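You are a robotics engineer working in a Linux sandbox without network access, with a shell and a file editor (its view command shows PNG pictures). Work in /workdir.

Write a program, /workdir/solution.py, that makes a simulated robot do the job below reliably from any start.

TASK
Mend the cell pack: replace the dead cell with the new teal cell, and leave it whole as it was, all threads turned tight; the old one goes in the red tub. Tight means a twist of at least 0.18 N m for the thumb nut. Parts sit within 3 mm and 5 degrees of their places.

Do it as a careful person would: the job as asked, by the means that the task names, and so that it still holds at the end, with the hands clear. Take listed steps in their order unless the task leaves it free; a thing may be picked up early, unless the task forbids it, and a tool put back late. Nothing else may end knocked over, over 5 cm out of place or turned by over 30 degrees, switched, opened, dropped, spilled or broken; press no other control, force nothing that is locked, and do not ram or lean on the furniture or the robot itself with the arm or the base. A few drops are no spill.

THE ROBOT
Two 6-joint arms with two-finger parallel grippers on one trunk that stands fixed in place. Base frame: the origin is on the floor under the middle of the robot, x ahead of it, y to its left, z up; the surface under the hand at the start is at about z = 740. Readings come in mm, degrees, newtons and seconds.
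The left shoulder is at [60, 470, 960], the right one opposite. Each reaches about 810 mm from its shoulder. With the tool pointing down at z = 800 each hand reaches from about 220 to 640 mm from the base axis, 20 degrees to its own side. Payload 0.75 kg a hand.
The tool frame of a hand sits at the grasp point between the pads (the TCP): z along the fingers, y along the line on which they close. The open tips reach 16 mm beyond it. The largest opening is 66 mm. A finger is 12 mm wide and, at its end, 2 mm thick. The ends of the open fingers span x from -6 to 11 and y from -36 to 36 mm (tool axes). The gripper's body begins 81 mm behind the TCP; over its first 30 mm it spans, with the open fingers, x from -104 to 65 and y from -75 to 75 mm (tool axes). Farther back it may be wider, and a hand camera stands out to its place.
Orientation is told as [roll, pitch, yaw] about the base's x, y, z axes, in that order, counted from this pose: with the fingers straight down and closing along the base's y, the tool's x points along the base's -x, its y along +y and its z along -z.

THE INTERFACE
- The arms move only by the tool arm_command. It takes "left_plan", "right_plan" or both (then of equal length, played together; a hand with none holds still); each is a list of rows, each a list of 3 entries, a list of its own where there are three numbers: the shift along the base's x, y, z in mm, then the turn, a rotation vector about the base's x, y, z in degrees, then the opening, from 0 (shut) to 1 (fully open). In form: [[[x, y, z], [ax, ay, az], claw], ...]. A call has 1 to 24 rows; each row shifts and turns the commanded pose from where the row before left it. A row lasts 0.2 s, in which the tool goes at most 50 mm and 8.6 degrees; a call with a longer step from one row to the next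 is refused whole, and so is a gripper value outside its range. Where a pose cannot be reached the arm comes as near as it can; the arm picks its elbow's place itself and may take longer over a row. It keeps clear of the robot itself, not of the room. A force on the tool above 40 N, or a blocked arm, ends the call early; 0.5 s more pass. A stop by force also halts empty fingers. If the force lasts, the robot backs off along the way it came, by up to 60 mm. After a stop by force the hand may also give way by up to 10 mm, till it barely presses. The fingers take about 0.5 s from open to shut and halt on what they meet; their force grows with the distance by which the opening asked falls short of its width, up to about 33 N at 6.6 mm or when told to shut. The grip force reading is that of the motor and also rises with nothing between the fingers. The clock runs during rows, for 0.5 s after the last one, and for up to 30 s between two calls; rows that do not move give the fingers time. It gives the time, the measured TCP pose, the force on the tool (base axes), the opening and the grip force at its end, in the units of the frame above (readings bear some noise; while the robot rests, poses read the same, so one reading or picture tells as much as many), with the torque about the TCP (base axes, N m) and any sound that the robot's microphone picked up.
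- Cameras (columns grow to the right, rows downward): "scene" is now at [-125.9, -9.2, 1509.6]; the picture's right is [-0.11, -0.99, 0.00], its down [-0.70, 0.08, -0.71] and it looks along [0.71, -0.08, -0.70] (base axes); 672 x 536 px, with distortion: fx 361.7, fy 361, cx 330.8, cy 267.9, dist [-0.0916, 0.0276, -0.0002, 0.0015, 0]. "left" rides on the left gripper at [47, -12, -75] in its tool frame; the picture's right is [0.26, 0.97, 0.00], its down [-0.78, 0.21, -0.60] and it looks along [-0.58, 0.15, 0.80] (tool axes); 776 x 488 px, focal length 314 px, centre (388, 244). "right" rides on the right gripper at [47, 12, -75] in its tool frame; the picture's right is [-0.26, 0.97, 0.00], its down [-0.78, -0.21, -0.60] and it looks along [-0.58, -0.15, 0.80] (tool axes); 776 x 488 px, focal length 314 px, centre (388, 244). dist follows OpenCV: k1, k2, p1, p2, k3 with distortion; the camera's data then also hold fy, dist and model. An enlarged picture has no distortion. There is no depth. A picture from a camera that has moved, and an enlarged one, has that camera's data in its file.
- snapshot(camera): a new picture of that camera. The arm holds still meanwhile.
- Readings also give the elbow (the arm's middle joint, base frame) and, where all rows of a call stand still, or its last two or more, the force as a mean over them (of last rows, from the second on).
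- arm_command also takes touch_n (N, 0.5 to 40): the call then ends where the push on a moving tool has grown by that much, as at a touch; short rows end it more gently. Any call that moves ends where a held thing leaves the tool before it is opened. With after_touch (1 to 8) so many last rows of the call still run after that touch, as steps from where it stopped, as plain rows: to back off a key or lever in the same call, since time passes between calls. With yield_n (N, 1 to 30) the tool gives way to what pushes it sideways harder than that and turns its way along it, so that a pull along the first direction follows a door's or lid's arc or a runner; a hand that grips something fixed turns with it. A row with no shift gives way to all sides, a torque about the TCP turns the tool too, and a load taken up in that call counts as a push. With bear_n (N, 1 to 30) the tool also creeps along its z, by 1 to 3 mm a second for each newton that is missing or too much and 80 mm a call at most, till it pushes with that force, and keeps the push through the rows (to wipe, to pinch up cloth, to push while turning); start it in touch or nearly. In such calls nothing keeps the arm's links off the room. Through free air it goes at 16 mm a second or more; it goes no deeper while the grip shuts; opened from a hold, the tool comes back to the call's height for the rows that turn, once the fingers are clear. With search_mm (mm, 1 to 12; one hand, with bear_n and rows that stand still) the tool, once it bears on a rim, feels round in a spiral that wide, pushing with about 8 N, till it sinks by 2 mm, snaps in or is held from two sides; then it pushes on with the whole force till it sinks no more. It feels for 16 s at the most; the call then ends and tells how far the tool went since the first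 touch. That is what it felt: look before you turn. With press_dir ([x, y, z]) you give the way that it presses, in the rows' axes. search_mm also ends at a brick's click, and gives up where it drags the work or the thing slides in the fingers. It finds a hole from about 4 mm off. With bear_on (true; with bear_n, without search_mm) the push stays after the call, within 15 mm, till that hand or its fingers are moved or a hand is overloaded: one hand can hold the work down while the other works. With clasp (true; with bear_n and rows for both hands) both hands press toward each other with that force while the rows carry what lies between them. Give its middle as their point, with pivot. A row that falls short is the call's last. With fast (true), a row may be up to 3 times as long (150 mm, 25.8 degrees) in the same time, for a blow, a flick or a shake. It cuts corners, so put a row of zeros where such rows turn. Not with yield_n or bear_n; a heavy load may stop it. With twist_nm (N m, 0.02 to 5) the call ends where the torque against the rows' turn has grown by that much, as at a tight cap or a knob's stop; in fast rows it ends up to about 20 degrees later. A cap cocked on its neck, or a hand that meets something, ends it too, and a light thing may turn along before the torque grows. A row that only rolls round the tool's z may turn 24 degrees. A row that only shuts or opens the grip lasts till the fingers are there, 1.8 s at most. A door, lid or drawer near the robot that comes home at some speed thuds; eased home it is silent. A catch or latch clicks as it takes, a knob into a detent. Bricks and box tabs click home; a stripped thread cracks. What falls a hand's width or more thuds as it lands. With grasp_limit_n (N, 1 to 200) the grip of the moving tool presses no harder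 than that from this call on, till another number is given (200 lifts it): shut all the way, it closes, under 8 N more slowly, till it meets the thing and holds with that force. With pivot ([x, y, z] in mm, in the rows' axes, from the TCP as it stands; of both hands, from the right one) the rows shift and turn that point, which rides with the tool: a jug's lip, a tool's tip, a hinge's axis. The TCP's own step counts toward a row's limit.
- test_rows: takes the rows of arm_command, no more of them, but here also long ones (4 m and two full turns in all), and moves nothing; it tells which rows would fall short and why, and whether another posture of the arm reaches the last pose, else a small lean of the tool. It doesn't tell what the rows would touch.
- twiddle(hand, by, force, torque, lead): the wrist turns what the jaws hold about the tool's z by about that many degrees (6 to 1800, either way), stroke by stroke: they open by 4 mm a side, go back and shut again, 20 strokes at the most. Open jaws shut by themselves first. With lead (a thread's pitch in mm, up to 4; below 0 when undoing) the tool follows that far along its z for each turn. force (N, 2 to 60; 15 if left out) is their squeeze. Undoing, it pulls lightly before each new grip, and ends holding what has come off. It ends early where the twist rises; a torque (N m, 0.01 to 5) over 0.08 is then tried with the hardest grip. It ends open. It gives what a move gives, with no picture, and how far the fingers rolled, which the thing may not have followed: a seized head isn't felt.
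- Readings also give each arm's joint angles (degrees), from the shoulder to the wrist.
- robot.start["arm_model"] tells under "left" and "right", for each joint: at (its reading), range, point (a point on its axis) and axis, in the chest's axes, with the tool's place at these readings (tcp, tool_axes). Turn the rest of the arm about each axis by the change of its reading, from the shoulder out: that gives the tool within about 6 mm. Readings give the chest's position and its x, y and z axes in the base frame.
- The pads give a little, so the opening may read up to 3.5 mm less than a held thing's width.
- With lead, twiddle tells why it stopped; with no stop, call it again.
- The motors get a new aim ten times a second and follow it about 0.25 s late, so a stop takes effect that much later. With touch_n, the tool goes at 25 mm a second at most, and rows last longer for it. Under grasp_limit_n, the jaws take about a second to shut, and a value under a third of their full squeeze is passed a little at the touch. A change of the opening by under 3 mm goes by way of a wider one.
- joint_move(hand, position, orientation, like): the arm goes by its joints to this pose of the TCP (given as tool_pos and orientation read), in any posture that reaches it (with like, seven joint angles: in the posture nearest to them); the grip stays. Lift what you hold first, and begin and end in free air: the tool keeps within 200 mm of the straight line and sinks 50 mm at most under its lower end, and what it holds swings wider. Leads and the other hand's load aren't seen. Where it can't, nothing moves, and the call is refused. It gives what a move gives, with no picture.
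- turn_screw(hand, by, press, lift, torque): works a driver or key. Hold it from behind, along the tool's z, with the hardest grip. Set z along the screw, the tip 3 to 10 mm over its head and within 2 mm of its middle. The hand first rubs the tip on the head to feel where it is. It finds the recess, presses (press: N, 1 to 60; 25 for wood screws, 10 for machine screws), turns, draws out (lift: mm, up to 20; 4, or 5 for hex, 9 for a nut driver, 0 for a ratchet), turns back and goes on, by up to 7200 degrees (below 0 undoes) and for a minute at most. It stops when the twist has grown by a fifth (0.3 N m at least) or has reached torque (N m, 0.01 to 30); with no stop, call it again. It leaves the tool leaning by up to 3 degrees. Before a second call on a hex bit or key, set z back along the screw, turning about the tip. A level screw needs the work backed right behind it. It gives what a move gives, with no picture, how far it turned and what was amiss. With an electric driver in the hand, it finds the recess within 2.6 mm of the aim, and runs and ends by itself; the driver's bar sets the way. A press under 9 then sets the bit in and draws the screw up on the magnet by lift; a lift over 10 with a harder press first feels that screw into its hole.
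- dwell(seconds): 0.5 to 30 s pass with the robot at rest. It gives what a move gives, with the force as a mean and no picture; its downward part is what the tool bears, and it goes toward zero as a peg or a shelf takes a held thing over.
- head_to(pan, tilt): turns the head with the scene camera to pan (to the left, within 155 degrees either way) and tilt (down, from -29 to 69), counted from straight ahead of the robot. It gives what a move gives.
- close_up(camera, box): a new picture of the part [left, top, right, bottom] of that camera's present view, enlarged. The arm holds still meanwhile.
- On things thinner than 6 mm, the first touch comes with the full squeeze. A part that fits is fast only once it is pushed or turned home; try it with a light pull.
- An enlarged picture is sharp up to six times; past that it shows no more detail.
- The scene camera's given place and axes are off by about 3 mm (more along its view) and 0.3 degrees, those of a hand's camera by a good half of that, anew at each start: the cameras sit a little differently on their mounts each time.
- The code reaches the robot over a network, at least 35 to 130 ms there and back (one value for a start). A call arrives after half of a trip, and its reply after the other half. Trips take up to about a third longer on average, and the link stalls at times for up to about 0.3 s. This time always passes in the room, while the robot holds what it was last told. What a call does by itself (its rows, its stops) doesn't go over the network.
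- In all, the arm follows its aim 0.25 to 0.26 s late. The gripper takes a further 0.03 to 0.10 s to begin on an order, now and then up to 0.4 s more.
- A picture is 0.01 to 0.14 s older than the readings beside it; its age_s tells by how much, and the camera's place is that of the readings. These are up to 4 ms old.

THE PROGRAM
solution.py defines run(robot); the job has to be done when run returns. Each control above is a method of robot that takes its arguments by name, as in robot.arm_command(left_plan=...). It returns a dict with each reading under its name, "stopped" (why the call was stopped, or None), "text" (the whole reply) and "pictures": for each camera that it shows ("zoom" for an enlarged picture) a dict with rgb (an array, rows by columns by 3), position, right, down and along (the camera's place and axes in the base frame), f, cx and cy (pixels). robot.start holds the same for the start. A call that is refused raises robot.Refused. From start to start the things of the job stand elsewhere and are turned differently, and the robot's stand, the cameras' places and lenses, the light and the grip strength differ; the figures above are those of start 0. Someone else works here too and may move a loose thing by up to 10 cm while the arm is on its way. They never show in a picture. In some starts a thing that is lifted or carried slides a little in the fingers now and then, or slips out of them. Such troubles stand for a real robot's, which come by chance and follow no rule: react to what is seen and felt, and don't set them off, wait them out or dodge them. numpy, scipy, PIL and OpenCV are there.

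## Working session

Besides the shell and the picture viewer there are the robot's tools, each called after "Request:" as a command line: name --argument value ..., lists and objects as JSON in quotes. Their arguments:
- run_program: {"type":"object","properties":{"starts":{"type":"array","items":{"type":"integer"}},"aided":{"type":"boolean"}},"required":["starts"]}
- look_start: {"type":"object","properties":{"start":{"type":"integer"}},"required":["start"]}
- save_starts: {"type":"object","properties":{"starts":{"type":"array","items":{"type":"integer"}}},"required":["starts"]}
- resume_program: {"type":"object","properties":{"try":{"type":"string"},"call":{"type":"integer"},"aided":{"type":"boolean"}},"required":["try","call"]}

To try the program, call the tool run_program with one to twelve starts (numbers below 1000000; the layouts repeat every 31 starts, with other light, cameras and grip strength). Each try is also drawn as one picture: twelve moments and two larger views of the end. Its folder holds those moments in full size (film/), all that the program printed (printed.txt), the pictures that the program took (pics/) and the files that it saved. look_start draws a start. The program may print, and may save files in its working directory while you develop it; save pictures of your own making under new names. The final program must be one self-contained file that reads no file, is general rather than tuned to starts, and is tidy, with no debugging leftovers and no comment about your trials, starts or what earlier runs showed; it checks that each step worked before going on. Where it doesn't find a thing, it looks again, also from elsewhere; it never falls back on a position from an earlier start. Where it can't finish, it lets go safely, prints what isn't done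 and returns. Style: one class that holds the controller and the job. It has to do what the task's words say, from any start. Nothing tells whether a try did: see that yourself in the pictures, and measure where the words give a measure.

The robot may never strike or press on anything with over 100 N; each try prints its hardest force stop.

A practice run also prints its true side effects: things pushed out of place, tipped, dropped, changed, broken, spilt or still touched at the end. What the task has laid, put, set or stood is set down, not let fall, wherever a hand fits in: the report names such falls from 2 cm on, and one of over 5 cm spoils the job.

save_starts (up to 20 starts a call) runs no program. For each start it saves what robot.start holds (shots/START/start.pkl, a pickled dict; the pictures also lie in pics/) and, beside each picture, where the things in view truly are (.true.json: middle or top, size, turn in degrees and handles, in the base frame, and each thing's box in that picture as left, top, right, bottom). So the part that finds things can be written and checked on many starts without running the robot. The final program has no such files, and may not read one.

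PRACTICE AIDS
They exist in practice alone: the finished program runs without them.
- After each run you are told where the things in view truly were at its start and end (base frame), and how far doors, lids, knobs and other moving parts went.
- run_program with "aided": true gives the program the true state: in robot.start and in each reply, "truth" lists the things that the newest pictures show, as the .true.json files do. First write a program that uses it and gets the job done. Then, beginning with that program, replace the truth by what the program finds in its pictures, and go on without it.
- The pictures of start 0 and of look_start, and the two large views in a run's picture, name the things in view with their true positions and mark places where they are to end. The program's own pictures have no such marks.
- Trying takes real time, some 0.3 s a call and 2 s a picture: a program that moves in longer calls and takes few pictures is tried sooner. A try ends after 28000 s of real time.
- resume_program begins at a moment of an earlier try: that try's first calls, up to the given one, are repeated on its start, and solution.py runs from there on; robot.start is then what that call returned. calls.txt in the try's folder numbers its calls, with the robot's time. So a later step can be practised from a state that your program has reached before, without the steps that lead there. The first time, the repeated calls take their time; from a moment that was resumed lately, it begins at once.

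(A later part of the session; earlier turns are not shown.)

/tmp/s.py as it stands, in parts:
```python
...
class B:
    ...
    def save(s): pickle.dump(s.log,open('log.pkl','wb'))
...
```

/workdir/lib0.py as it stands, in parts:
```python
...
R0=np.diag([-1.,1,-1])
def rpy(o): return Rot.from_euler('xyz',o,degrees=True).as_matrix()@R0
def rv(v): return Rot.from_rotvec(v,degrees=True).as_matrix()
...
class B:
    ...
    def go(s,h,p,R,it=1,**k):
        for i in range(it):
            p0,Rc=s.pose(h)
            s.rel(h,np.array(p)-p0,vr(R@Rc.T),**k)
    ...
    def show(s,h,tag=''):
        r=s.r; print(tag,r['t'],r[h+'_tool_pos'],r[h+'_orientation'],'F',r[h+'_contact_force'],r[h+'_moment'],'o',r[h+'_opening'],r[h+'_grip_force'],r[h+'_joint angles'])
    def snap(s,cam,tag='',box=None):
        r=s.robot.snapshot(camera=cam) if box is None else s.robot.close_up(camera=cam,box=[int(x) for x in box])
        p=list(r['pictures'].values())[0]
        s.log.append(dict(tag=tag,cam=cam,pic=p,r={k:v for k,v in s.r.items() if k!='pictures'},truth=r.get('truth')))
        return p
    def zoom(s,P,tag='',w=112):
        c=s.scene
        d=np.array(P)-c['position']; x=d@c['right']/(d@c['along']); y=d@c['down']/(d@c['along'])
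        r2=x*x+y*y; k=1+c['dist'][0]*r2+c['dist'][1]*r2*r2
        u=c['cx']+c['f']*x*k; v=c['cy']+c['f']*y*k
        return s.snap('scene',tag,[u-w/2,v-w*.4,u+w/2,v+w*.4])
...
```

```bash
cd /workdir && cat > mont.py <<'E'
import sys,pickle,numpy as np,cv2
from PIL import Image
def montage(ims,out,cols=2,scale=1,labels=None):
    ims=[np.array(Image.open(i).convert('RGB')) if isinstance(i,str) else i for i in ims]
    ims=[cv2.resize(i,None,fx=scale,fy=scale,interpolation=cv2.INTER_AREA if scale<1 else cv2.INTER_CUBIC) if scale!=1 else i.copy() for i in ims]
    h=max(i.shape[0] for i in ims);w=max(i.shape[1] for i in ims)
    W=np.zeros((h*((len(ims)+cols-1)//cols),w*min(cols,len(ims)),3),np.uint8)
    for k,i in enumerate(ims):
        if labels: cv2.putText(i,str(labels[k]),(5,18),0,0.6,(255,255,0),2)
        W[h*(k//cols):h*(k//cols)+i.shape[0],w*(k%cols):w*(k%cols)+i.shape[1]]=i
    Image.fromarray(W).save(out)
if __name__=='__main__':
    import glob,os
    run=glob.glob('runs/%03d_*'%int(sys.argv[1]))[0]; cols=int(sys.argv[2]); sc=float(sys.argv[3])
    fs=[]
    for a in sys.argv[4:]: fs+=sorted(glob.glob(f'{run}/pics/{int(a):03d}_*.png') if a.isdigit() else glob.glob(f'{run}/pics/{a}.png'))
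    montage(fs,'/tmp/a.png',cols,sc,[os.path.basename(f) for f in fs])
E
ls runs/005_start12/pics/*.png | xargs -n1 basename | tr '\n' ' '; python3 mont.py 5 2 1 8 14 20 32 38 50
```

```text
000_left.png 000_right.png 000_scene.png 003_zoom.png 009_left.png 010_zoom.png 016_left.png 017_zoom.png 022_left.png 023_zoom.png 029_left.png 030_zoom.png 036_left.png 037_zoom.png 043_left.png 044_zoom.png 050_left.png 051_zoom.png 057_left.png 058_zoom.png 063_left.png 064_zoom.png 
```

View /tmp/a.png

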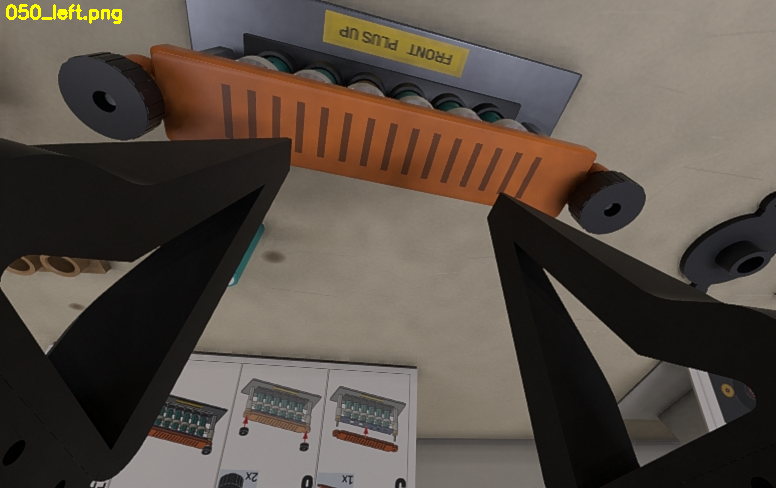

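```bash
cd /workdir && python3 mont.py 5 3 0.85 9 22 29 43 57 63 17 23 58
```

```text
(no output)
```

View /tmp/a.png

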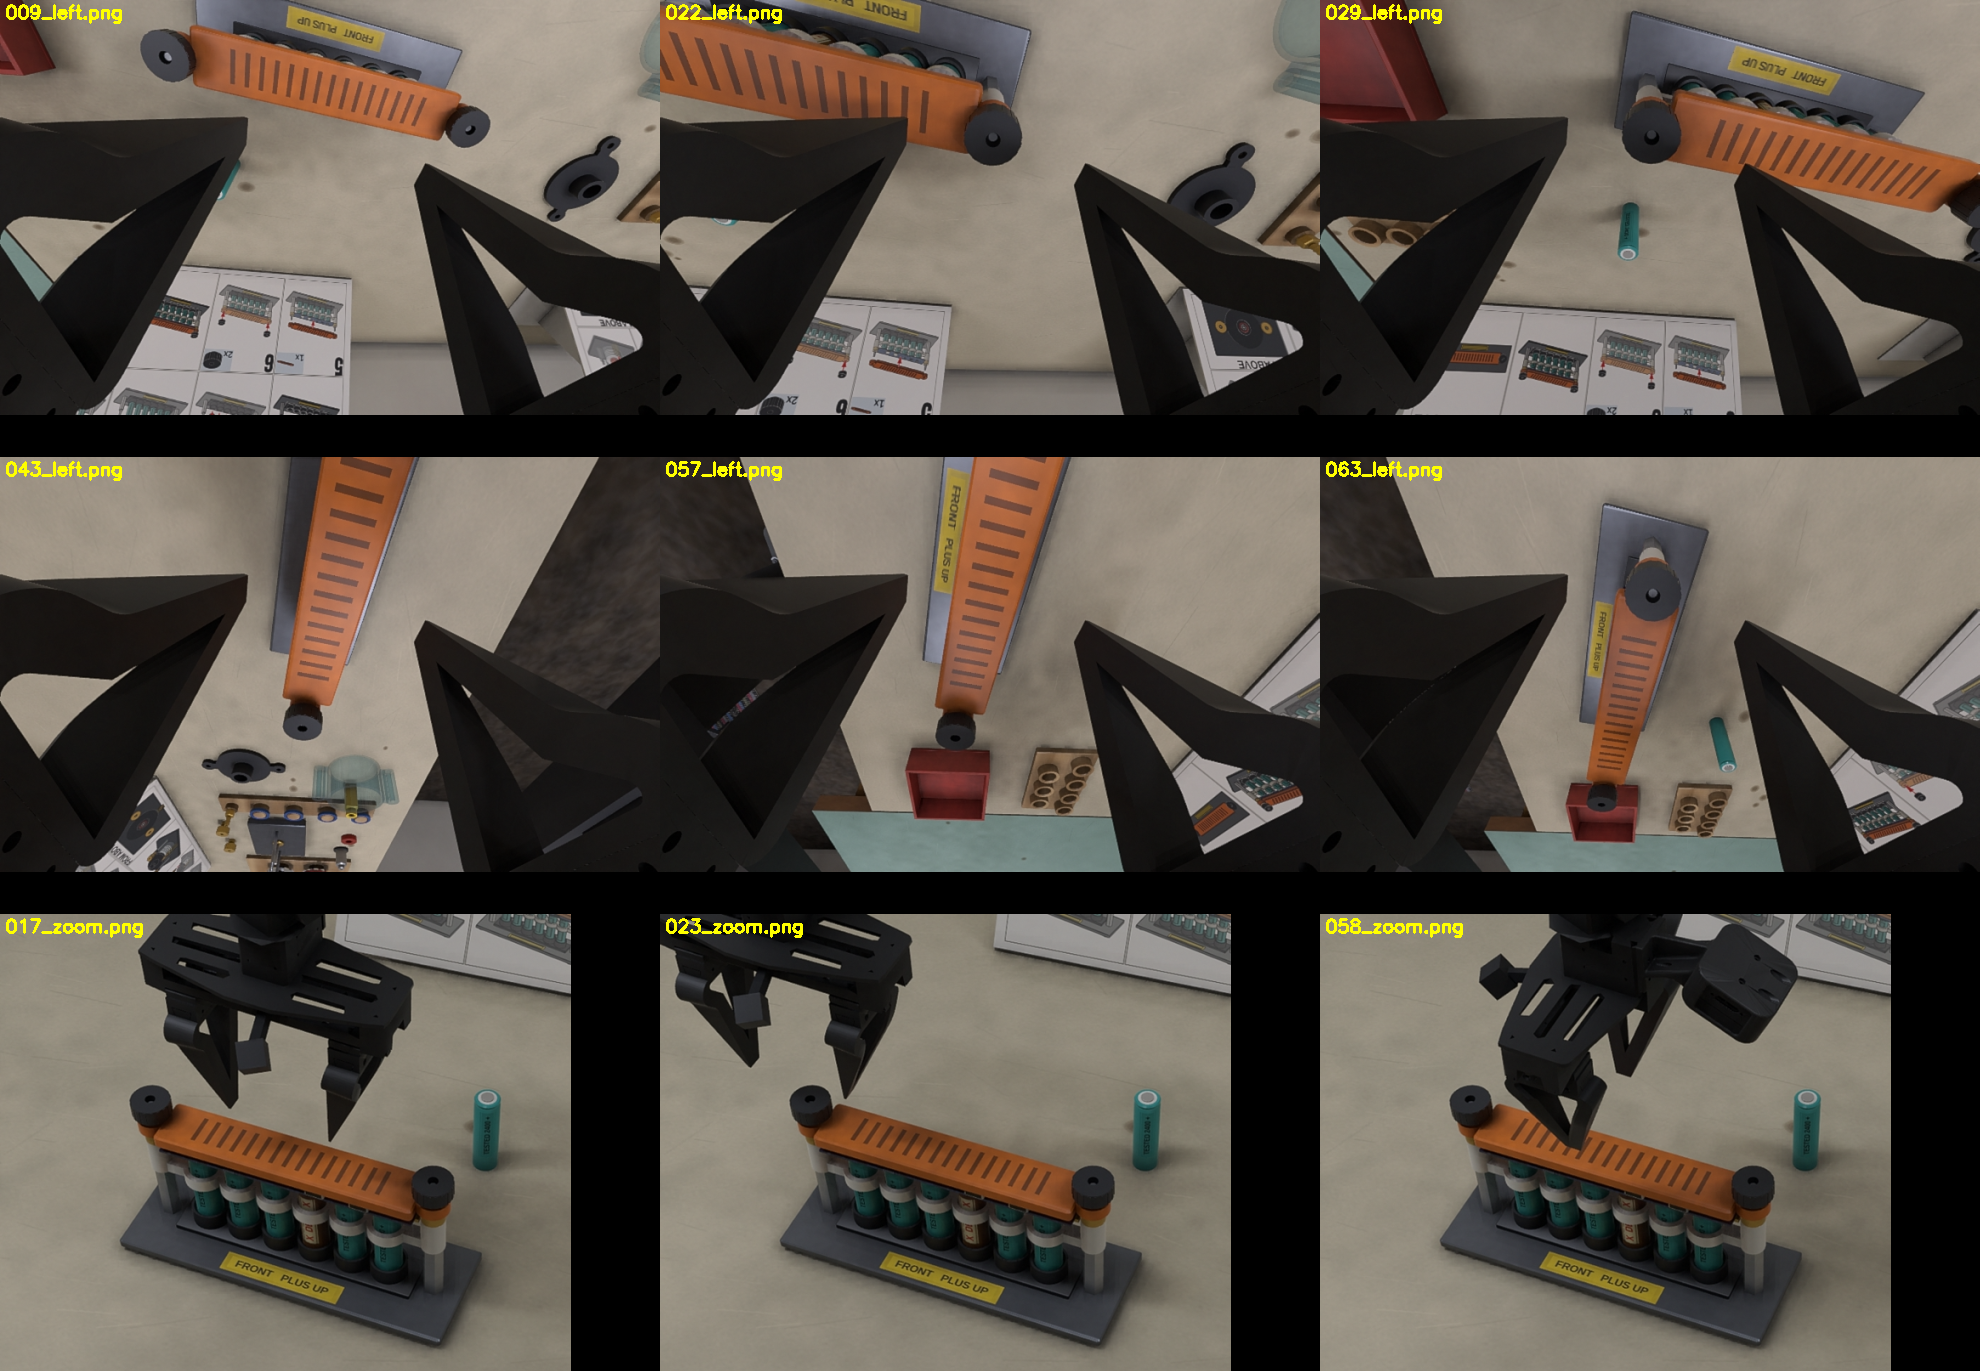

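```bash
cd /workdir && cat > exp.py <<'E'
def run(robot):
    b=B(robot); b.scene=robot.start['pictures']['scene']
    base=[t for t in robot.start['truth'] if t['name']=='cell pack base'][0]
    c=np.array(base['centre']); yaw=base['yaw']; u=np.array([np.cos(np.radians(yaw)),np.sin(np.radians(yaw)),0]); v=np.cross([0,0,1],u)
    b.go('right',[290,-330,1070],rpy([0,0,0]))
    b.go('left',[300,400,1070],rpy([0,0,0]))
    b.zoom(c,'clear')
    h='left'
    def at(x,y,z): p=c+x*u+y*v; p[2]=740+z; return p
    def ori(y,pitch=0,roll=0): return rv([0,0,yaw+90+y])@rv([0,-pitch,0])@rv([roll,0,0])@R0
    P=[(at(0,40,210),ori(0)),(at(0,0,190),ori(0,10)),(at(0,-50,170),ori(0,20)),(at(0,-80,120),ori(0,40)),(at(0,-80,80),ori(0,50)),
       (at(80,-70,80),ori(0,50)),(at(-80,-70,80),ori(0,50)),(at(-96,-60,150),ori(0,20)),(at(-96,0,150),ori(0)),(at(-96,0,150),ori(-60)),(at(-96,0,150),ori(-120)),(at(-96,0,150),ori(-60)),(at(-96,0,150),ori(0)),(at(-96,0,150),ori(60)),
       (at(0,0,150),ori(90)),(at(96,0,150),ori(90)),(at(96,0,150),ori(30)),(at(96,0,150),ori(-30)),(at(96,0,150),ori(-90)),(at(0,0,150),ori(-90)),(at(0,0,250),ori(-90)),(at(0,0,150),ori(-90)),(at(0,0,150),ori(-150))]
    for k,(p,R) in enumerate(P):
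        b.go(h,p,R,it=2); b.show(h,k)
        b.snap(h,k)
        if k in (4,5,6): b.snap(h,k,[194,20,582,264])
    b.save()
E
cat lib0.py exp.py > solution.py
```

```text
(no output)
```

Request:
run_program --starts '[5]' --aided true

```text
start 5: the program ran to its end; ended at 61 s after 75 calls; force stops 0; side effects: none; picture: runs/006_start5/film.png
truly, at the start (base frame, mm): cell pack base middle [475.0, 215.0, 794.0], turned -106.0 degrees; teal cell middle [494.0, 278.0, 785.0], turned -106.0 degrees; teal cell middle [486.0, 253.0, 785.0], turned -106.0 degrees; teal cell middle [479.0, 228.0, 785.0], turned -106.0 degrees; teal cell middle [639.0, 115.0, 772.0], turned 174.0 degrees; teal cell middle [464.0, 178.0, 785.0], turned -106.0 degrees; teal cell middle [457.0, 153.0, 785.0], turned -106.0 degrees; cell spacer middle [475.0, 215.0, 805.0], turned -106.0 degrees; charge board middle [475.0, 216.0, 823.0], turned -106.0 degrees; pack cover middle [475.0, 215.0, 832.0], turned -106.0 degrees; thumb nut middle [502.0, 308.0, 844.0], turned -106.0 degrees; thumb nut middle [449.0, 123.0, 844.0], turned -106.0 degrees; dead cell middle [472.0, 203.0, 785.0], turned -106.0 degrees; red tub top [432.0, -28.0, 744.0], turned -90.0 degrees; reject tub middle [432.0, -28.0, 757.0], turned -90.0 degrees; cell holder middle [587.0, -28.0, 750.0], turned -90.0 degrees
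truly, at the end (base frame, mm): cell pack base middle [475.0, 215.0, 794.0], turned -106.0 degrees; teal cell middle [494.0, 278.0, 785.0], turned -106.0 degrees; teal cell middle [486.0, 253.0, 785.0], turned -106.0 degrees; teal cell middle [479.0, 228.0, 785.0], turned -106.0 degrees; teal cell middle [639.0, 115.0, 772.0], turned 174.0 degrees; teal cell middle [464.0, 178.0, 785.0], turned -106.0 degrees; teal cell middle [457.0, 153.0, 785.0], turned -106.0 degrees; cell spacer middle [475.0, 215.0, 805.0], turned -106.0 degrees; charge board middle [475.0, 216.0, 823.0], turned -106.0 degrees; pack cover middle [475.0, 215.0, 832.0], turned -106.0 degrees; thumb nut middle [502.0, 308.0, 844.0], turned -106.0 degrees; thumb nut middle [449.0, 123.0, 844.0], turned -106.0 degrees; dead cell middle [472.0, 203.0, 785.0], turned -106.0 degrees; red tub top [432.0, -28.0, 744.0], turned -90.0 degrees; reject tub middle [432.0, -28.0, 757.0], turned -90.0 degrees; cell holder middle [587.0, -28.0, 750.0], turned -90.0 degrees
[-0.02, 0.16, -0.19] o 66.0 0.0 [56.5, 24.4, 0.0, 126.2, -110.8, 32.2, 142.9]
6 21.8 [431.1, 311.5, 820.5] [-0.1, -50.0, -16.0] F [7.2, -5.2, -10.0] [-0.07, -0.21, 0.06] o 66.0 0.0 [27.4, 17.1, 0.0, 141.9, -162.3, 29.7, 171.9]
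7 24.1 [431.5, 318.3, 843.3] [-0.2, -37.3, -16.3] F [0.4, -2.3, -2.3] [0.15, -0.16, 0.08] o 66.0 0.1 [24.6, 9.2, 0.0, 135.3, -106.9, 5.0, 113.6]
8 25.9 [433.1, 318.3, 844.8] [-0.2, -36.4, -16.3] F [1.4, 0.8, -2.6] [-0.15, 0.05, -0.17] o 66.0 0.0 [24.4, 9.2, 0.0, 134.3, -86.0, 4.6, 92.5]
9 27.6 [434.1, 317.2, 845.6] [0.3, -35.9, -18.3] F [0.2, -0.3, -1.8] [0.18, -0.02, 0.09] o 66.0 0.1 [24.0, 9.1, 0.0, 133.8, -69.6, 3.9, 74.1]
10 29.4 [436.3, 316.3, 847.4] [1.5, -36.0, -21.6] F [0.2, 1.1, -1.1] [0.21, 0.03, 0.08] o 66.0 0.0 [23.5, 9.2, 0.0, 133.2, -56.8, 3.2, 58.2]
11 31.1 [437.2, 316.1, 848.1] [1.4, -36.1, -21.3] F [0.6, 0.3, -1.9] [0.2, 0.09, 0.05] o 66.0 0.0 [23.5, 9.1, 0.0, 133.1, -56.2, 3.2, 57.8]
12 32.8 [437.7, 315.2, 849.1] [1.2, -36.1, -21.3] F [-2.1, 2.3, -1.2] [0.08, 0.0, -0.05] o 66.0 0.1 [23.5, 9.1, 0.0, 132.9, -52.0, 3.2, 53.7]
13 36.4 [504.9, 306.4, 892.8] [-0.2, -0.2, 44.8] F [4.6, -1.6, 4.0] [0.13, 0.2, -0.01] o 66.0 0.0 [20.2, 27.7, 0.0, 82.9, 0.0, 69.2, 65.0]
14 38.7 [474.7, 213.9, 890.1] [0.0, -0.2, 74.4] F [-12.9, 8.3, -1.4] [-0.17, -0.15, 0.02] o 66.0 0.0 [31.8, 30.7, 0.0, 78.4, -0.1, 71.0, 106.2]
15 41.0 [449.4, 121.9, 889.9] [0.0, 0.0, 74.1] F [-13.6, 13.7, -1.1] [-0.11, -0.2, -0.07] o 66.0 0.1 [41.8, 37.7, 0.0, 66.0, 0.0, 76.2, 115.8]
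16 44.3 [450.5, 121.6, 889.6] [-0.1, 0.2, 13.7] F [5.3, -3.8, 3.0] [0.12, 0.21, 0.03] o 66.0 0.0 [41.6, 38.0, 0.0, 65.5, 0.3, 76.5, 55.2]
17 47.4 [449.7, 124.5, 885.8] [-0.2, 0.5, -46.1] F [8.7, -7.3, 0.8] [0.04, 0.16, -0.01] o 66.0 0.1 [41.5, 38.1, 0.0, 66.2, 0.1, 76.3, -4.7]
18 50.6 [449.8, 123.3, 886.7] [-0.3, 0.0, -106.2] F [10.0, -8.2, -0.4] [0.1, 0.28, 0.03] o 66.0 0.2 [41.6, 38.0, 0.0, 66.1, 0.0, 76.2, -64.6]
19 52.9 [475.1, 214.4, 890.0] [-0.1, -0.2, -106.2] F [11.4, -9.0, -3.5] [-0.18, -0.16, 0.04] o 66.0 0.0 [31.5, 30.7, 0.0, 78.4, 0.2, 71.0, -74.8]
20 55.3 [476.8, 215.2, 993.8] [0.5, -0.1, -105.8] F [12.6, -6.9, 1.2] [0.16, 0.1, -0.01] o 66.0 0.1 [31.5, 26.5, 0.0, 65.1, -0.1, 88.0, -74.4]
21 57.7 [471.9, 216.1, 884.0] [-0.7, 0.1, -106.2] F [-12.1, 8.1, -0.5] [-0.15, -0.18, 0.0] o 66.0 0.1 [31.6, 30.8, 0.0, 79.4, 0.0, 70.5, -74.7]
22 60.9 [477.8, 215.2, 888.3] [0.1, 0.0, -166.1] F [6.8, -4.5, 2.7] [0.07, 0.24, 0.02] o 66.0 0.0 [31.3, 31.0, 0.0, 78.1, 0.1, 70.8, -134.8]
```

```bash
cd /workdir && ls runs/006_start5/pics/*.png | xargs -n1 basename | tr '\n' ' '; python3 mont.py 6 2 1.2 '01[89]*' '02[0-7]*'
```

```text
000_left.png 000_right.png 000_scene.png 003_zoom.png 007_left.png 010_left.png 013_left.png 017_left.png 020_left.png 021_zoom.png 025_left.png 026_zoom.png 029_left.png 030_zoom.png 034_left.png 037_left.png 040_left.png 044_left.png 047_left.png 050_left.png 054_left.png 057_left.png 061_left.png 064_left.png 068_left.png 071_left.png 075_left.png 078_left.png 082_left.png 085_left.png 
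```

View /tmp/a.png

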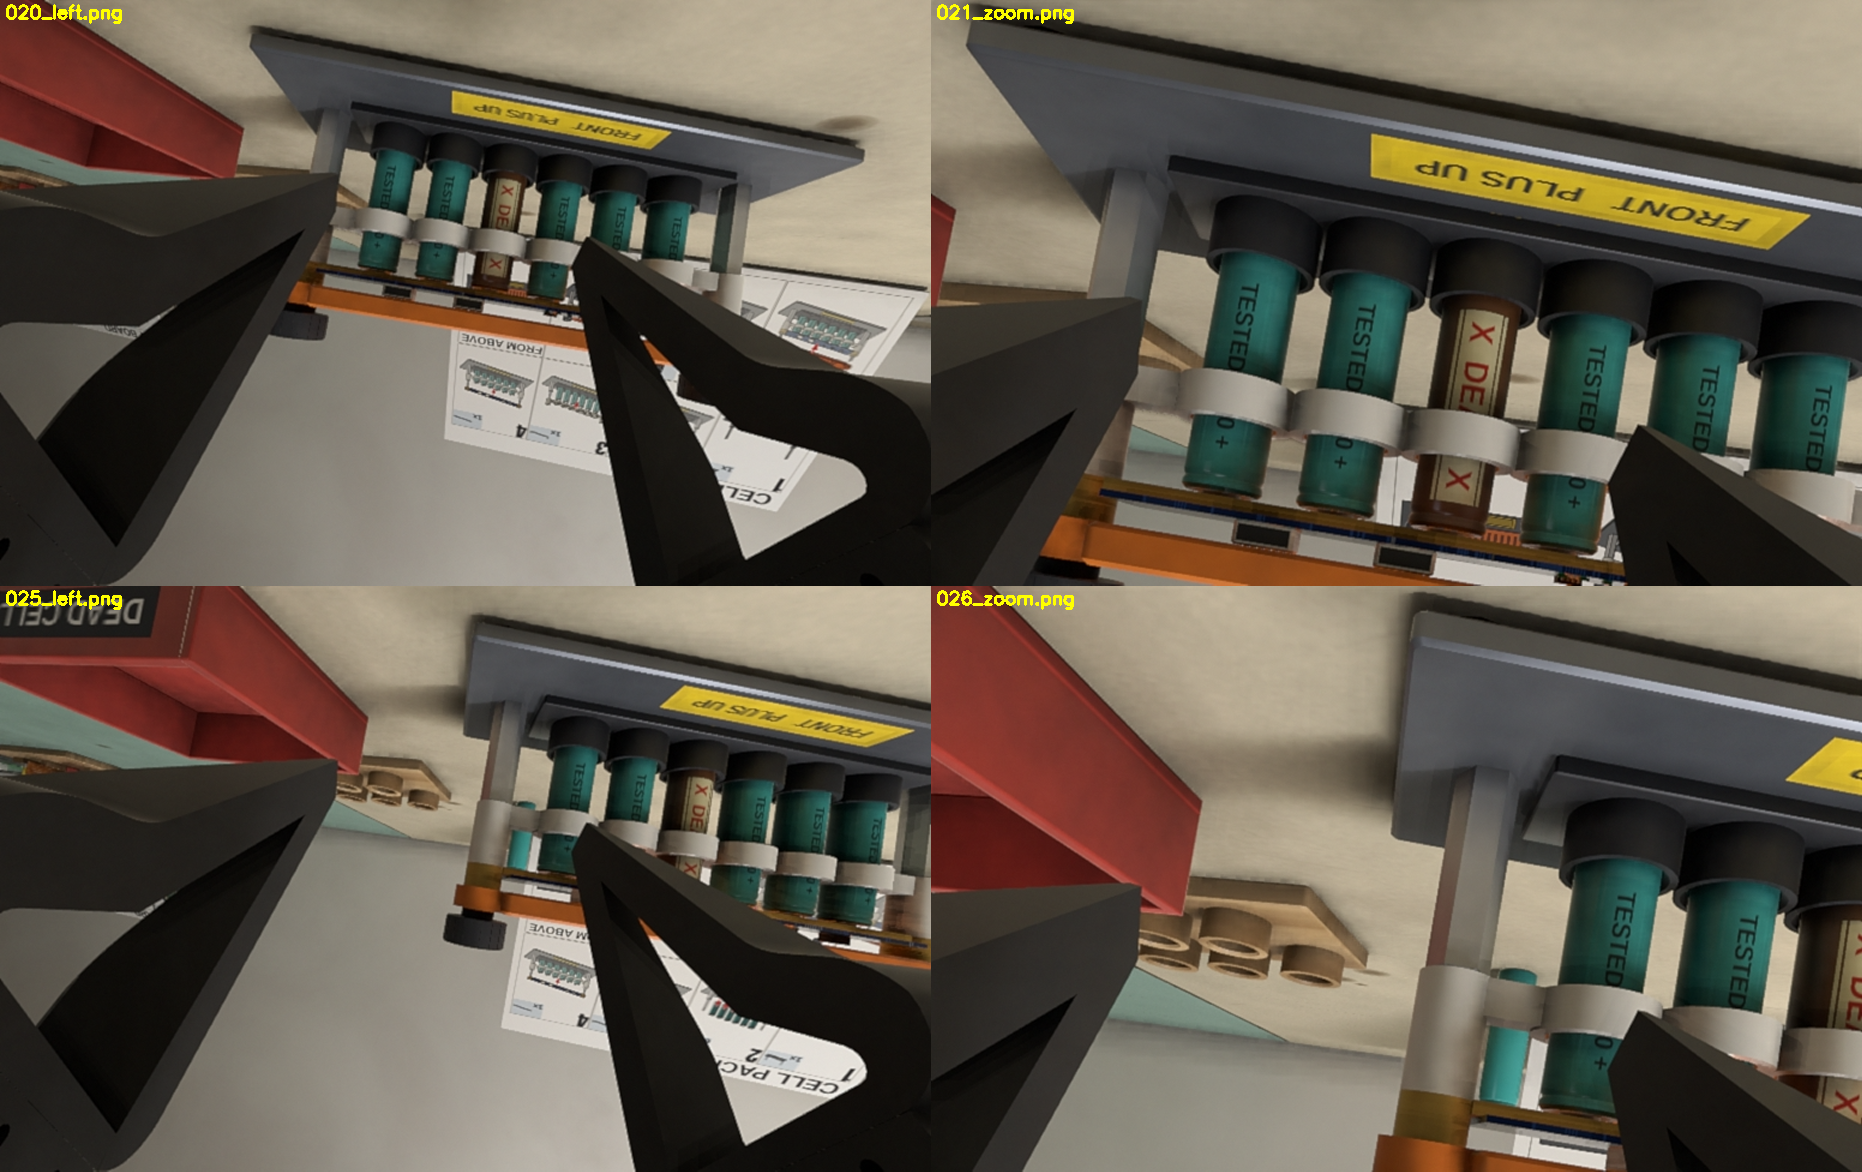

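```bash
cd /workdir && cat > vis0.py <<'E'
import numpy as np, cv2
from scipy.spatial.transform import Rotation as Rot
def T_(R=None,p=(0,0,0)):
    T=np.eye(4); T[:3,3]=p
    if R is not None: T[:3,:3]=R
    return T
inv=np.linalg.inv
def ap(T,P): return np.asarray(P,float)@T[:3,:3].T+T[:3,3]
def ex(x): return T_(Rot.from_rotvec(x[3:],degrees=True).as_matrix(),x[:3])
def lg(T): return np.r_[T[:3,3],Rot.from_matrix(T[:3,:3]).as_rotvec(degrees=True)]
COL=dict(table=(165,155,135),plate=(88,90,102),tray=(58,58,64),label=(185,160,40),black=(42,42,44),steel=(135,135,135),teal=(30,125,120),brown=(85,50,30),
  white=(175,170,162),brass=(140,105,35),blue=(25,35,75),orange=(190,95,35),slot=(115,60,30),nut=(50,50,54),hole=(15,15,15))
def box(m,x0,x1,y0,y1,z0,z1): return (0,x0,y0,z0,x1,y1,z1)+COL[m]
def cyl(m,x,y,r,z0,z1): return (1,x-r,y-r,z0,x+r,y+r,z1)+COL[m]
def cast(S,o,D):
    """nearest hit of rays o + t D on solids S"""
    lo,hi=S[:,1:4]-o,S[:,4:7]-o
    D=np.where(np.abs(D)<1e-9,1e-9,D)
    a,b=lo[None]/D[:,None],hi[None]/D[:,None]
    near,far=np.minimum(a,b).max(2),np.maximum(a,b).min(2)
    c=(lo+hi)[:,:2]/2; r=(hi-lo)[:,0]/2
    A=(D[:,:2]**2).sum(1)[:,None]; Bq=D[:,:2]@c.T/A; disc=Bq**2-((c**2).sum(1)-r**2)/A
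    root=np.sqrt(np.maximum(disc,0)); rd=S[:,0]>0
    near=np.where(rd,np.where(disc>0,np.maximum(near,Bq-root),np.inf),near); far=np.where(rd,np.minimum(far,Bq+root),far)
    t=np.where((near<=far)&(near>0),near,np.inf)
    k=t.argmin(1)
    return t[np.arange(len(D)),k],k
class View:
    def __init__(s,pic,mask=None):
        s.rgb=pic['rgb']; s.f=pic['f']; s.c=np.array([pic['cx'],pic['cy']])-0.5; s.mask=mask
        R=np.array([pic['right'],pic['down'],pic['along']]).T; U,_,V=np.linalg.svd(R)
        s.T=T_(U@V,pic['position'])
        s.L=np.log(cv2.GaussianBlur(s.rgb.astype(np.float32),(0,0),0.8)+40)
        s.I=cv2.GaussianBlur(s.rgb.astype(np.float32),(0,0),0.8)
    def px(s,P): return s.c+s.f*P[...,:2]/np.maximum(P[...,2:],1)
    def ray(s,p): return np.c_[(p-s.c)/s.f,np.ones(len(p))]
def look(img,p):
    sh=p.shape[:-1]; q=p.reshape(sh[0],-1,2).astype(np.float32)
    return cv2.remap(img,q,None,cv2.INTER_LINEAR,borderMode=cv2.BORDER_REPLICATE).reshape(sh+img.shape[2:])
def outline(v,T,S,step=6):
    """T: part in camera"""
    o=inv(T)[:3,3]; F=[];G=[];K=[]
    for k,q in enumerate(S):
        lo,hi=q[1:4],q[4:7]; sz=hi-lo; mm=step*max(np.linalg.norm((lo+hi)/2-o),40)/v.f
        def add(f,g): F.append(f);G.append(np.broadcast_to(g,f.shape));K.append(np.full(len(f),k))
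        def ts(L): n=int(L/mm+0.5); return (np.arange(n)+.5)/max(n,1)
        levels=(0,1) if sz[2]>0.3 else (1,)
        if q[0]:
            a=ts(max(np.pi*sz[0],8*mm))*2*np.pi
            for z in levels: add(np.c_[.5+.5*np.cos(a),.5+.5*np.sin(a),0*a+z],np.c_[-np.sin(a),np.cos(a),0*a])
            d=o[:2]-(lo+hi)[:2]/2; n=np.linalg.norm(d)
            if n>sz[0]/2:
                t=ts(sz[2])
                for sg in (-1,1):
                    a=np.arctan2(d[1],d[0])+sg*np.arccos(sz[0]/2/n)
                    add(np.c_[0*t+.5+.5*np.cos(a),0*t+.5+.5*np.sin(a),t],np.array([0,0,1.]))
        else:
            for ax in range(3):
                t=ts(sz[ax]); i,j=[a for a in range(3) if a!=ax]
                for a in (0,1):
                    for b in (levels if j==2 else (0,1)):
                        f=np.zeros((len(t),3));f[:,ax]=t;f[:,i]=a;f[:,j]=b; add(f,np.eye(3)[ax])
    F,G,K=map(np.concatenate,(F,G,K))
    P=S[K,1:4]+F*(S[K,4:7]-S[K,1:4])
    Pc=ap(T,P); p=v.px(Pc); H,W=v.rgb.shape[:2]
    ok=(Pc[:,2]>20)&(p[:,0]>3)&(p[:,0]<W-4)&(p[:,1]>3)&(p[:,1]<H-4)
    if v.mask is not None: ok[ok]&=v.mask[p[ok,1].astype(int),p[ok,0].astype(int)]==0
    ok[ok]&=(1-cast(S,o,P[ok]-o)[0])*np.linalg.norm(Pc[ok],axis=1)<0.4
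    F,G,K,P,p=F[ok],G[ok],K[ok],P[ok],p[ok]
    t=v.px(ap(T,P+0.1*G))-p; t/=np.linalg.norm(t,axis=1)[:,None]+1e-12; n=np.c_[-t[:,1],t[:,0]]
    cols=[]
    for sg in (-2.5,-.5,.5,2.5):
        d,k=cast(S,o,v.ray(p+sg*n)@T[:3,:3]); cols.append(np.where(np.isfinite(d)[:,None],S[k,7:10],COL['table']))
    ok=(cols[0]==cols[1]).all(1)&(cols[2]==cols[3]).all(1)&(cols[1]!=cols[2]).any(1)
    e=np.log(cols[2]+40)-np.log(cols[1]+40)
    return dict(F=F[ok],K=K[ok],P=P[ok],n=n[ok],e=e[ok])
def weights(e):
    m=e.mean(1,keepdims=True); w=(e-m)+0.25*m
    return w/np.maximum((w*e).sum(1,keepdims=True),0.01)
def edges(v,T,O,w):
    p=v.px(ap(T,O['P'])); n=O['n']; t=np.c_[-n[:,1],n[:,0]]
    s=np.arange(-w-1.5,w+1.6,0.5)
    g=p[:,None]+s[None,:,None]*n[:,None]
    I=sum(look(v.I,g+k*t[:,None]) for k in (-1.5,0,1.5))/3
    W=weights(O['e'])
    prof=(np.log(I+40)*W[:,None]).sum(2)
    d=prof[:,4:]-prof[:,:-4]; s2=s[2:-2]
    pk=(d[:,1:-1]>=d[:,:-2])&(d[:,1:-1]>d[:,2:])&(d[:,1:-1]>0.12)
    sc=np.where(pk,np.minimum(d[:,1:-1],0.5)*np.exp(-0.5*(s2[1:-1]/(w*0.7))**2),0)
    k=sc.argmax(1)+1; i=np.arange(len(p)); ok=sc.max(1)>0
    # place the edge by the plain (not logarithmic) profile
    lin=(I*(W/(I[i,k+2]+40))[:,None]).sum(2); dl=lin[:,4:]-lin[:,:-4]
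    for _ in range(2): k=np.clip(k+(dl[i,k+1]>dl[i,k])-1*(dl[i,k-1]>dl[i,k]),1,d.shape[1]-2)
    a,b,c=dl[i,k-1],dl[i,k],dl[i,k+1]
    off=s2[k]+0.5*np.clip(0.5*(a-c)/np.minimum(a-2*b+c,-1e-6),-.5,.5)
    return p+off[:,None]*n,ok
def jac(v,T,P,n):
    Pc=ap(T,P); z=Pc[:,2:]
    g=v.f*np.c_[n/z,-(n*Pc[:,:2]).sum(1,keepdims=True)/z**2]
    return np.c_[g,np.cross(Pc,g)*np.pi/180]
def coarse(v,T,S,sig,N=3000,keep=3):
    O=outline(v,T,S,10); W=weights(O['e']); rng=np.random.default_rng(0)
    p0=v.px(ap(T,O['P'])); H,Wd=v.rgb.shape[:2]
    X=np.zeros((1,6))
    for blur,scale,top in ((6,1,20),(4,.35,10),(2.5,.15,5),(1.5,.06,1)):
        L=cv2.GaussianBlur(v.L,(0,0),blur)
        X=np.r_[X,X[rng.integers(len(X),size=N)]+rng.normal(size=(N,6))*sig*scale]
        Pc=np.einsum('nij,pj->npi',Rot.from_rotvec(X[:,3:],degrees=True).as_matrix(),ap(T,O['P']))+X[:,None,:3]
        p=v.px(Pc)
        r=((look(L,p+blur*O['n'])-look(L,p-blur*O['n']))*W).sum(2)
        sc=np.clip(r,-.1,.4).mean(1); X=X[np.argsort(-sc)[:top]]; N=1000
    return ex(X[0])@T
def refine(v,T,S,T0,sig,ws=(8,5,3,2.5)):
    for w in ws:
        O=outline(v,T,S); e,ok=edges(v,T,O,w); P,n,e=O['P'][ok],O['n'][ok],e[ok]
        for it in range(5):
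            r=((v.px(ap(T,P))-e)*n).sum(1); J=jac(v,T,P,n); wt=1/(1+(r/(w/5))**2)**2/4
            A=J.T@(J*wt[:,None])+np.diag(1/sig**2); b=J.T@(wt*r)+lg(T@inv(T0))/sig**2
            T=ex(-np.linalg.solve(A,b))@T
    inl=np.abs(r)<1
    return T,dict(n=len(ok),good=inl.sum()/max(len(ok),1),rms=np.sqrt(np.mean(r[inl]**2)),sd=np.sqrt(np.diag(inv(A))))
def draw(v,T,S,sc=2,w=3):
    im=cv2.resize(v.rgb,None,fx=sc,fy=sc,interpolation=cv2.INTER_CUBIC)
    O=outline(v,T,S,4); p=v.px(ap(T,O['P'])); e,ok=edges(v,T,O,w); r=np.linalg.norm(e-p,axis=1)
    for a,o,d in zip(p,ok,r): cv2.circle(im,tuple(np.round(((a+.5)*sc-.5)*16).astype(int)),16,(0,255,0) if o and d<1 else (255,0,255) if o else (0,120,255),-1,cv2.LINE_AA,4)
    return im
D0=dict(px=116,py=40,pz0=2,pz=10,tx=83,ty=17,tz=13,lx=41,ly0=-36,ly1=-22,sr=12.3,sz=25,cr=9.15,rr=12.5,rz0=54,rz1=62,post=96,br=8,bz0=52,bz1=78,bz2=88,cx=85,cy=17,cz=97,cbr=11,nr=12.4,nz0=101,nz1=112,hr=3,slx=9,slw=1.5,sly=10,pitch=26,slo=0,slyo=0,cz0=88,cbz=97)
def model(d,parts='base cells board cover n0 n1'):
    globals().update({'_'+k:v for k,v in d.items()}); S=[]
    if 'base' in parts:
        S+=[box('plate',-_px,_px,-_py,_py,_pz0,_pz),box('tray',-_tx,_tx,-_ty,_ty,_pz,_tz),box('label',-_lx,_lx,_ly0,_ly1,_pz,_pz+.1)]
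        for x in (-_post,_post): S+=[cyl('steel',x,0,6.5,_pz,_bz0),cyl('white',x,0,_br,_bz0,_bz1),cyl('steel',x,0,3,_bz1,108)]
        for i in range(6):
            x=(i-2.5)*_pitch; S+=[cyl('black',x,0,_sr,_tz,_sz),cyl('white',x,0,_rr,_rz0,_rz1),cyl('brown' if i==3 else 'teal',x,0,_cr,13,78)]
    if 'board' in parts:
        S+=[cyl('brass',x,0,_br,_bz1,_bz2) for x in (-_post,_post)]+[box('blue',-88,88,-13,13,80,82)]
    if 'cover' in parts:
        S+=[cyl('orange',x,0,_cbr,_bz2,_cbz) for x in (-_post,_post)]+[box('orange',-_cx,_cx,-_cy,_cy,_cz0,_cz)]
        S+=[box('slot',_slo+i*_slx-_slw,_slo+i*_slx+_slw,_slyo-_sly,_slyo+_sly,_cz,_cz+.05) for i in range(-7,8)]
    for k,x in (('n0',-_post),('n1',_post)):
        if k in parts: S+=[cyl('nut',x,0,6,_cbz,_nz0),cyl('nut',x,0,_nr,_nz0,_nz1),cyl('hole',x,0,_hr,_nz1,_nz1+.05)]
    return np.array(S,float)
E
cat > t1.py <<'E'
from vis0 import *
from mont import montage
import pickle,time
np.set_printoptions(precision=2,suppress=True,linewidth=200)
log=pickle.load(open('runs/006_start5/log.pkl','rb'))
W=T_(Rot.from_euler('z',-106,degrees=True).as_matrix(),[475.3,215.4,740])
S=model(D0)
mx=np.percentile([l['pic']['rgb'].max(2) for l in log if l['cam']=='left' and l['pic']['f']<320],85,axis=0)
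mask=cv2.dilate((mx<85).astype(np.uint8),np.ones((9,9),np.uint8))
np.save('mask5.npy',mask)
ims=[];out=[]
for l in log:
    v=View(l['pic'])
    if l['cam']=='left':
        k=v.f/313.6; v.mask=cv2.warpAffine(mask,np.array([[k,0,v.c[0]-k*387.5],[0,k,v.c[1]-k*243.5]]),v.rgb.shape[1::-1])
    T0=inv(v.T)@W; sig=np.array([7,7,7,3,3,3.]) if l['cam']=='left' else np.array([4,4,4,.3,.3,.3])
    t=time.time()
    T=coarse(v,T0,S,sig); t1=time.time(); T,q=refine(v,T,S,T0,sig)
    C=W@inv(T)
    print(l['tag'],C[:3,3]-v.T[:3,3],Rot.from_matrix(C[:3,:3]@v.T[:3,:3].T).as_rotvec(degrees=True),q['n'],'%.2f %.2f'%(q['good'],q['rms']),q['sd'],'%.1f %.1f'%(t1-t,time.time()-t1))
    ims.append(draw(v,T,S,1.25)); out.append((v,T,q))
pickle.dump(out,open('fit6.pkl','wb'))
montage([ims[i] for i in (0,2,6,8,18,21)],'/tmp/a.png')
E
python3 t1.py
```

```text
clear [-3.55 -3.78  4.02] [-0.07 -0.27  0.32] 1264 0.53 0.35 [1.65 1.69 1.03 0.11 0.1  0.07] 1.1 0.5
0 [ 8.59 -0.77 -0.73] [ 4.09 -0.29 -1.18] 254 0.80 0.39 [4.29 2.04 1.06 0.45 1.12 0.67] 0.2 0.1
1 [ 0.21 -4.48 -3.77] [ 5.36 -3.31 -2.53] 470 0.67 0.32 [0.76 0.65 0.42 0.23 0.22 0.15] 0.5 0.2
2 [ 0.01 -4.98 -3.28] [ 4.68 -3.47 -3.67] 736 0.65 0.43 [0.59 0.57 0.39 0.18 0.16 0.11] 0.6 0.3
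3 [ -2.36 -10.24  -1.83] [ 2.66 -2.86 -5.84] 829 0.57 0.46 [0.67 1.15 0.64 0.37 0.19 0.11] 0.6 0.3
4 [ -2.57 -17.02   7.12] [ 2.01  1.03 -6.73] 944 0.67 0.43 [0.71 1.05 0.28 0.35 0.19 0.1 ] 0.6 0.3
4 [ -1.73 -13.97   8.52] [ 1.59  1.53 -7.5 ] 1321 0.45 0.45 [0.53 0.61 0.18 0.21 0.15 0.07] 1.0 0.4
5 [ -2.67 -14.91   8.  ] [ 1.86  0.59 -6.8 ] 632 0.56 0.46 [0.6  1.6  0.45 0.56 0.18 0.11] 0.5 0.3
5 [ -1.6  -14.7    4.92] [ 1.74 -0.08 -6.77] 629 0.42 0.46 [0.72 1.04 0.39 0.4  0.23 0.13] 0.8 0.3
6 [ -3.02 -16.19   2.34] [ 2.03  0.29 -7.13] 752 0.48 0.47 [0.67 1.37 0.49 0.52 0.21 0.1 ] 0.6 0.3
6 [ 2.35  7.58 -1.26] [ 1.79 -0.87 -6.68] 969 0.34 0.39 [0.73 0.86 0.48 0.34 0.24 0.09] 0.8 0.4
7 [-0.4  -9.67 -0.1 ] [ 3.49 -0.7  -6.11] 740 0.56 0.49 [0.5  1.63 0.59 0.54 0.16 0.1 ] 0.6 0.3
8 [-1.76 -9.25 -2.81] [ 3.36 -1.74 -6.02] 733 0.57 0.48 [0.46 1.23 0.54 0.42 0.15 0.1 ] 0.6 0.3
9 [-1.56 -8.69 -2.17] [ 3.47 -1.74 -5.94] 733 0.56 0.47 [0.45 1.25 0.54 0.42 0.15 0.1 ] 0.6 0.3
10 [-1.06 -8.58 -1.52] [ 3.46 -1.61 -5.84] 729 0.53 0.43 [0.45 1.24 0.55 0.43 0.14 0.1 ] 0.6 0.3
11 [-1.14 -8.83 -1.54] [ 3.46 -1.6  -5.84] 728 0.53 0.43 [0.45 1.21 0.57 0.42 0.15 0.1 ] 0.6 0.3
12 [-1.13 -8.87 -1.61] [ 3.51 -1.64 -5.81] 739 0.51 0.43 [0.46 1.2  0.56 0.41 0.15 0.1 ] 0.5 0.3
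13 [-1.21  2.99 -3.66] [ 2.12 -1.22 -2.91] 161 0.69 0.37 [1.24 3.37 1.75 1.65 0.59 0.36] 0.2 0.1
14 [ 0.42 -7.63 -6.3 ] [ 5.54 -0.85 -2.69] 437 0.92 0.33 [0.43 0.96 0.27 0.36 0.15 0.13] 0.4 0.2
15 [-5.03 -7.53 -6.58] [ 4.84 -4.14 -2.09] 507 0.82 0.33 [0.45 0.64 0.62 0.21 0.13 0.11] 0.4 0.2
16 [-2.08 -2.5  -5.4 ] [ 3.73 -3.69 -1.92] 422 0.58 0.46 [0.83 0.95 0.7  0.34 0.28 0.23] 0.3 0.2
17 [-0.22 -6.24 -3.57] [ 5.29 -4.32 -2.36] 515 0.66 0.36 [0.32 0.41 0.47 0.18 0.14 0.11] 0.5 0.2
18 [3.26 0.26 1.4 ] [ 0.78 -3.25 -1.61] 190 0.63 0.33 [0.98 3.68 1.91 1.81 0.37 0.54] 0.2 0.1
19 [ 1.28 -9.24  2.35] [ 5.58 -3.63 -2.57] 490 0.96 0.32 [0.36 0.71 0.2  0.26 0.13 0.11] 0.4 0.2
20 [ 1.33 -2.86  0.46] [ 4.39 -3.39 -0.7 ] 333 0.96 0.31 [1.19 3.5  1.02 0.82 0.25 0.21] 0.3 0.1
21 [ 1.38 -8.84  2.63] [ 5.55 -3.69 -2.65] 489 0.90 0.30 [0.39 0.65 0.19 0.25 0.14 0.11] 0.4 0.2
22 [ 5.7  -3.93  1.04] [ 5.87 -1.69 -2.77] 566 0.72 0.34 [0.63 0.58 0.31 0.22 0.23 0.14] 0.4 0.2
```

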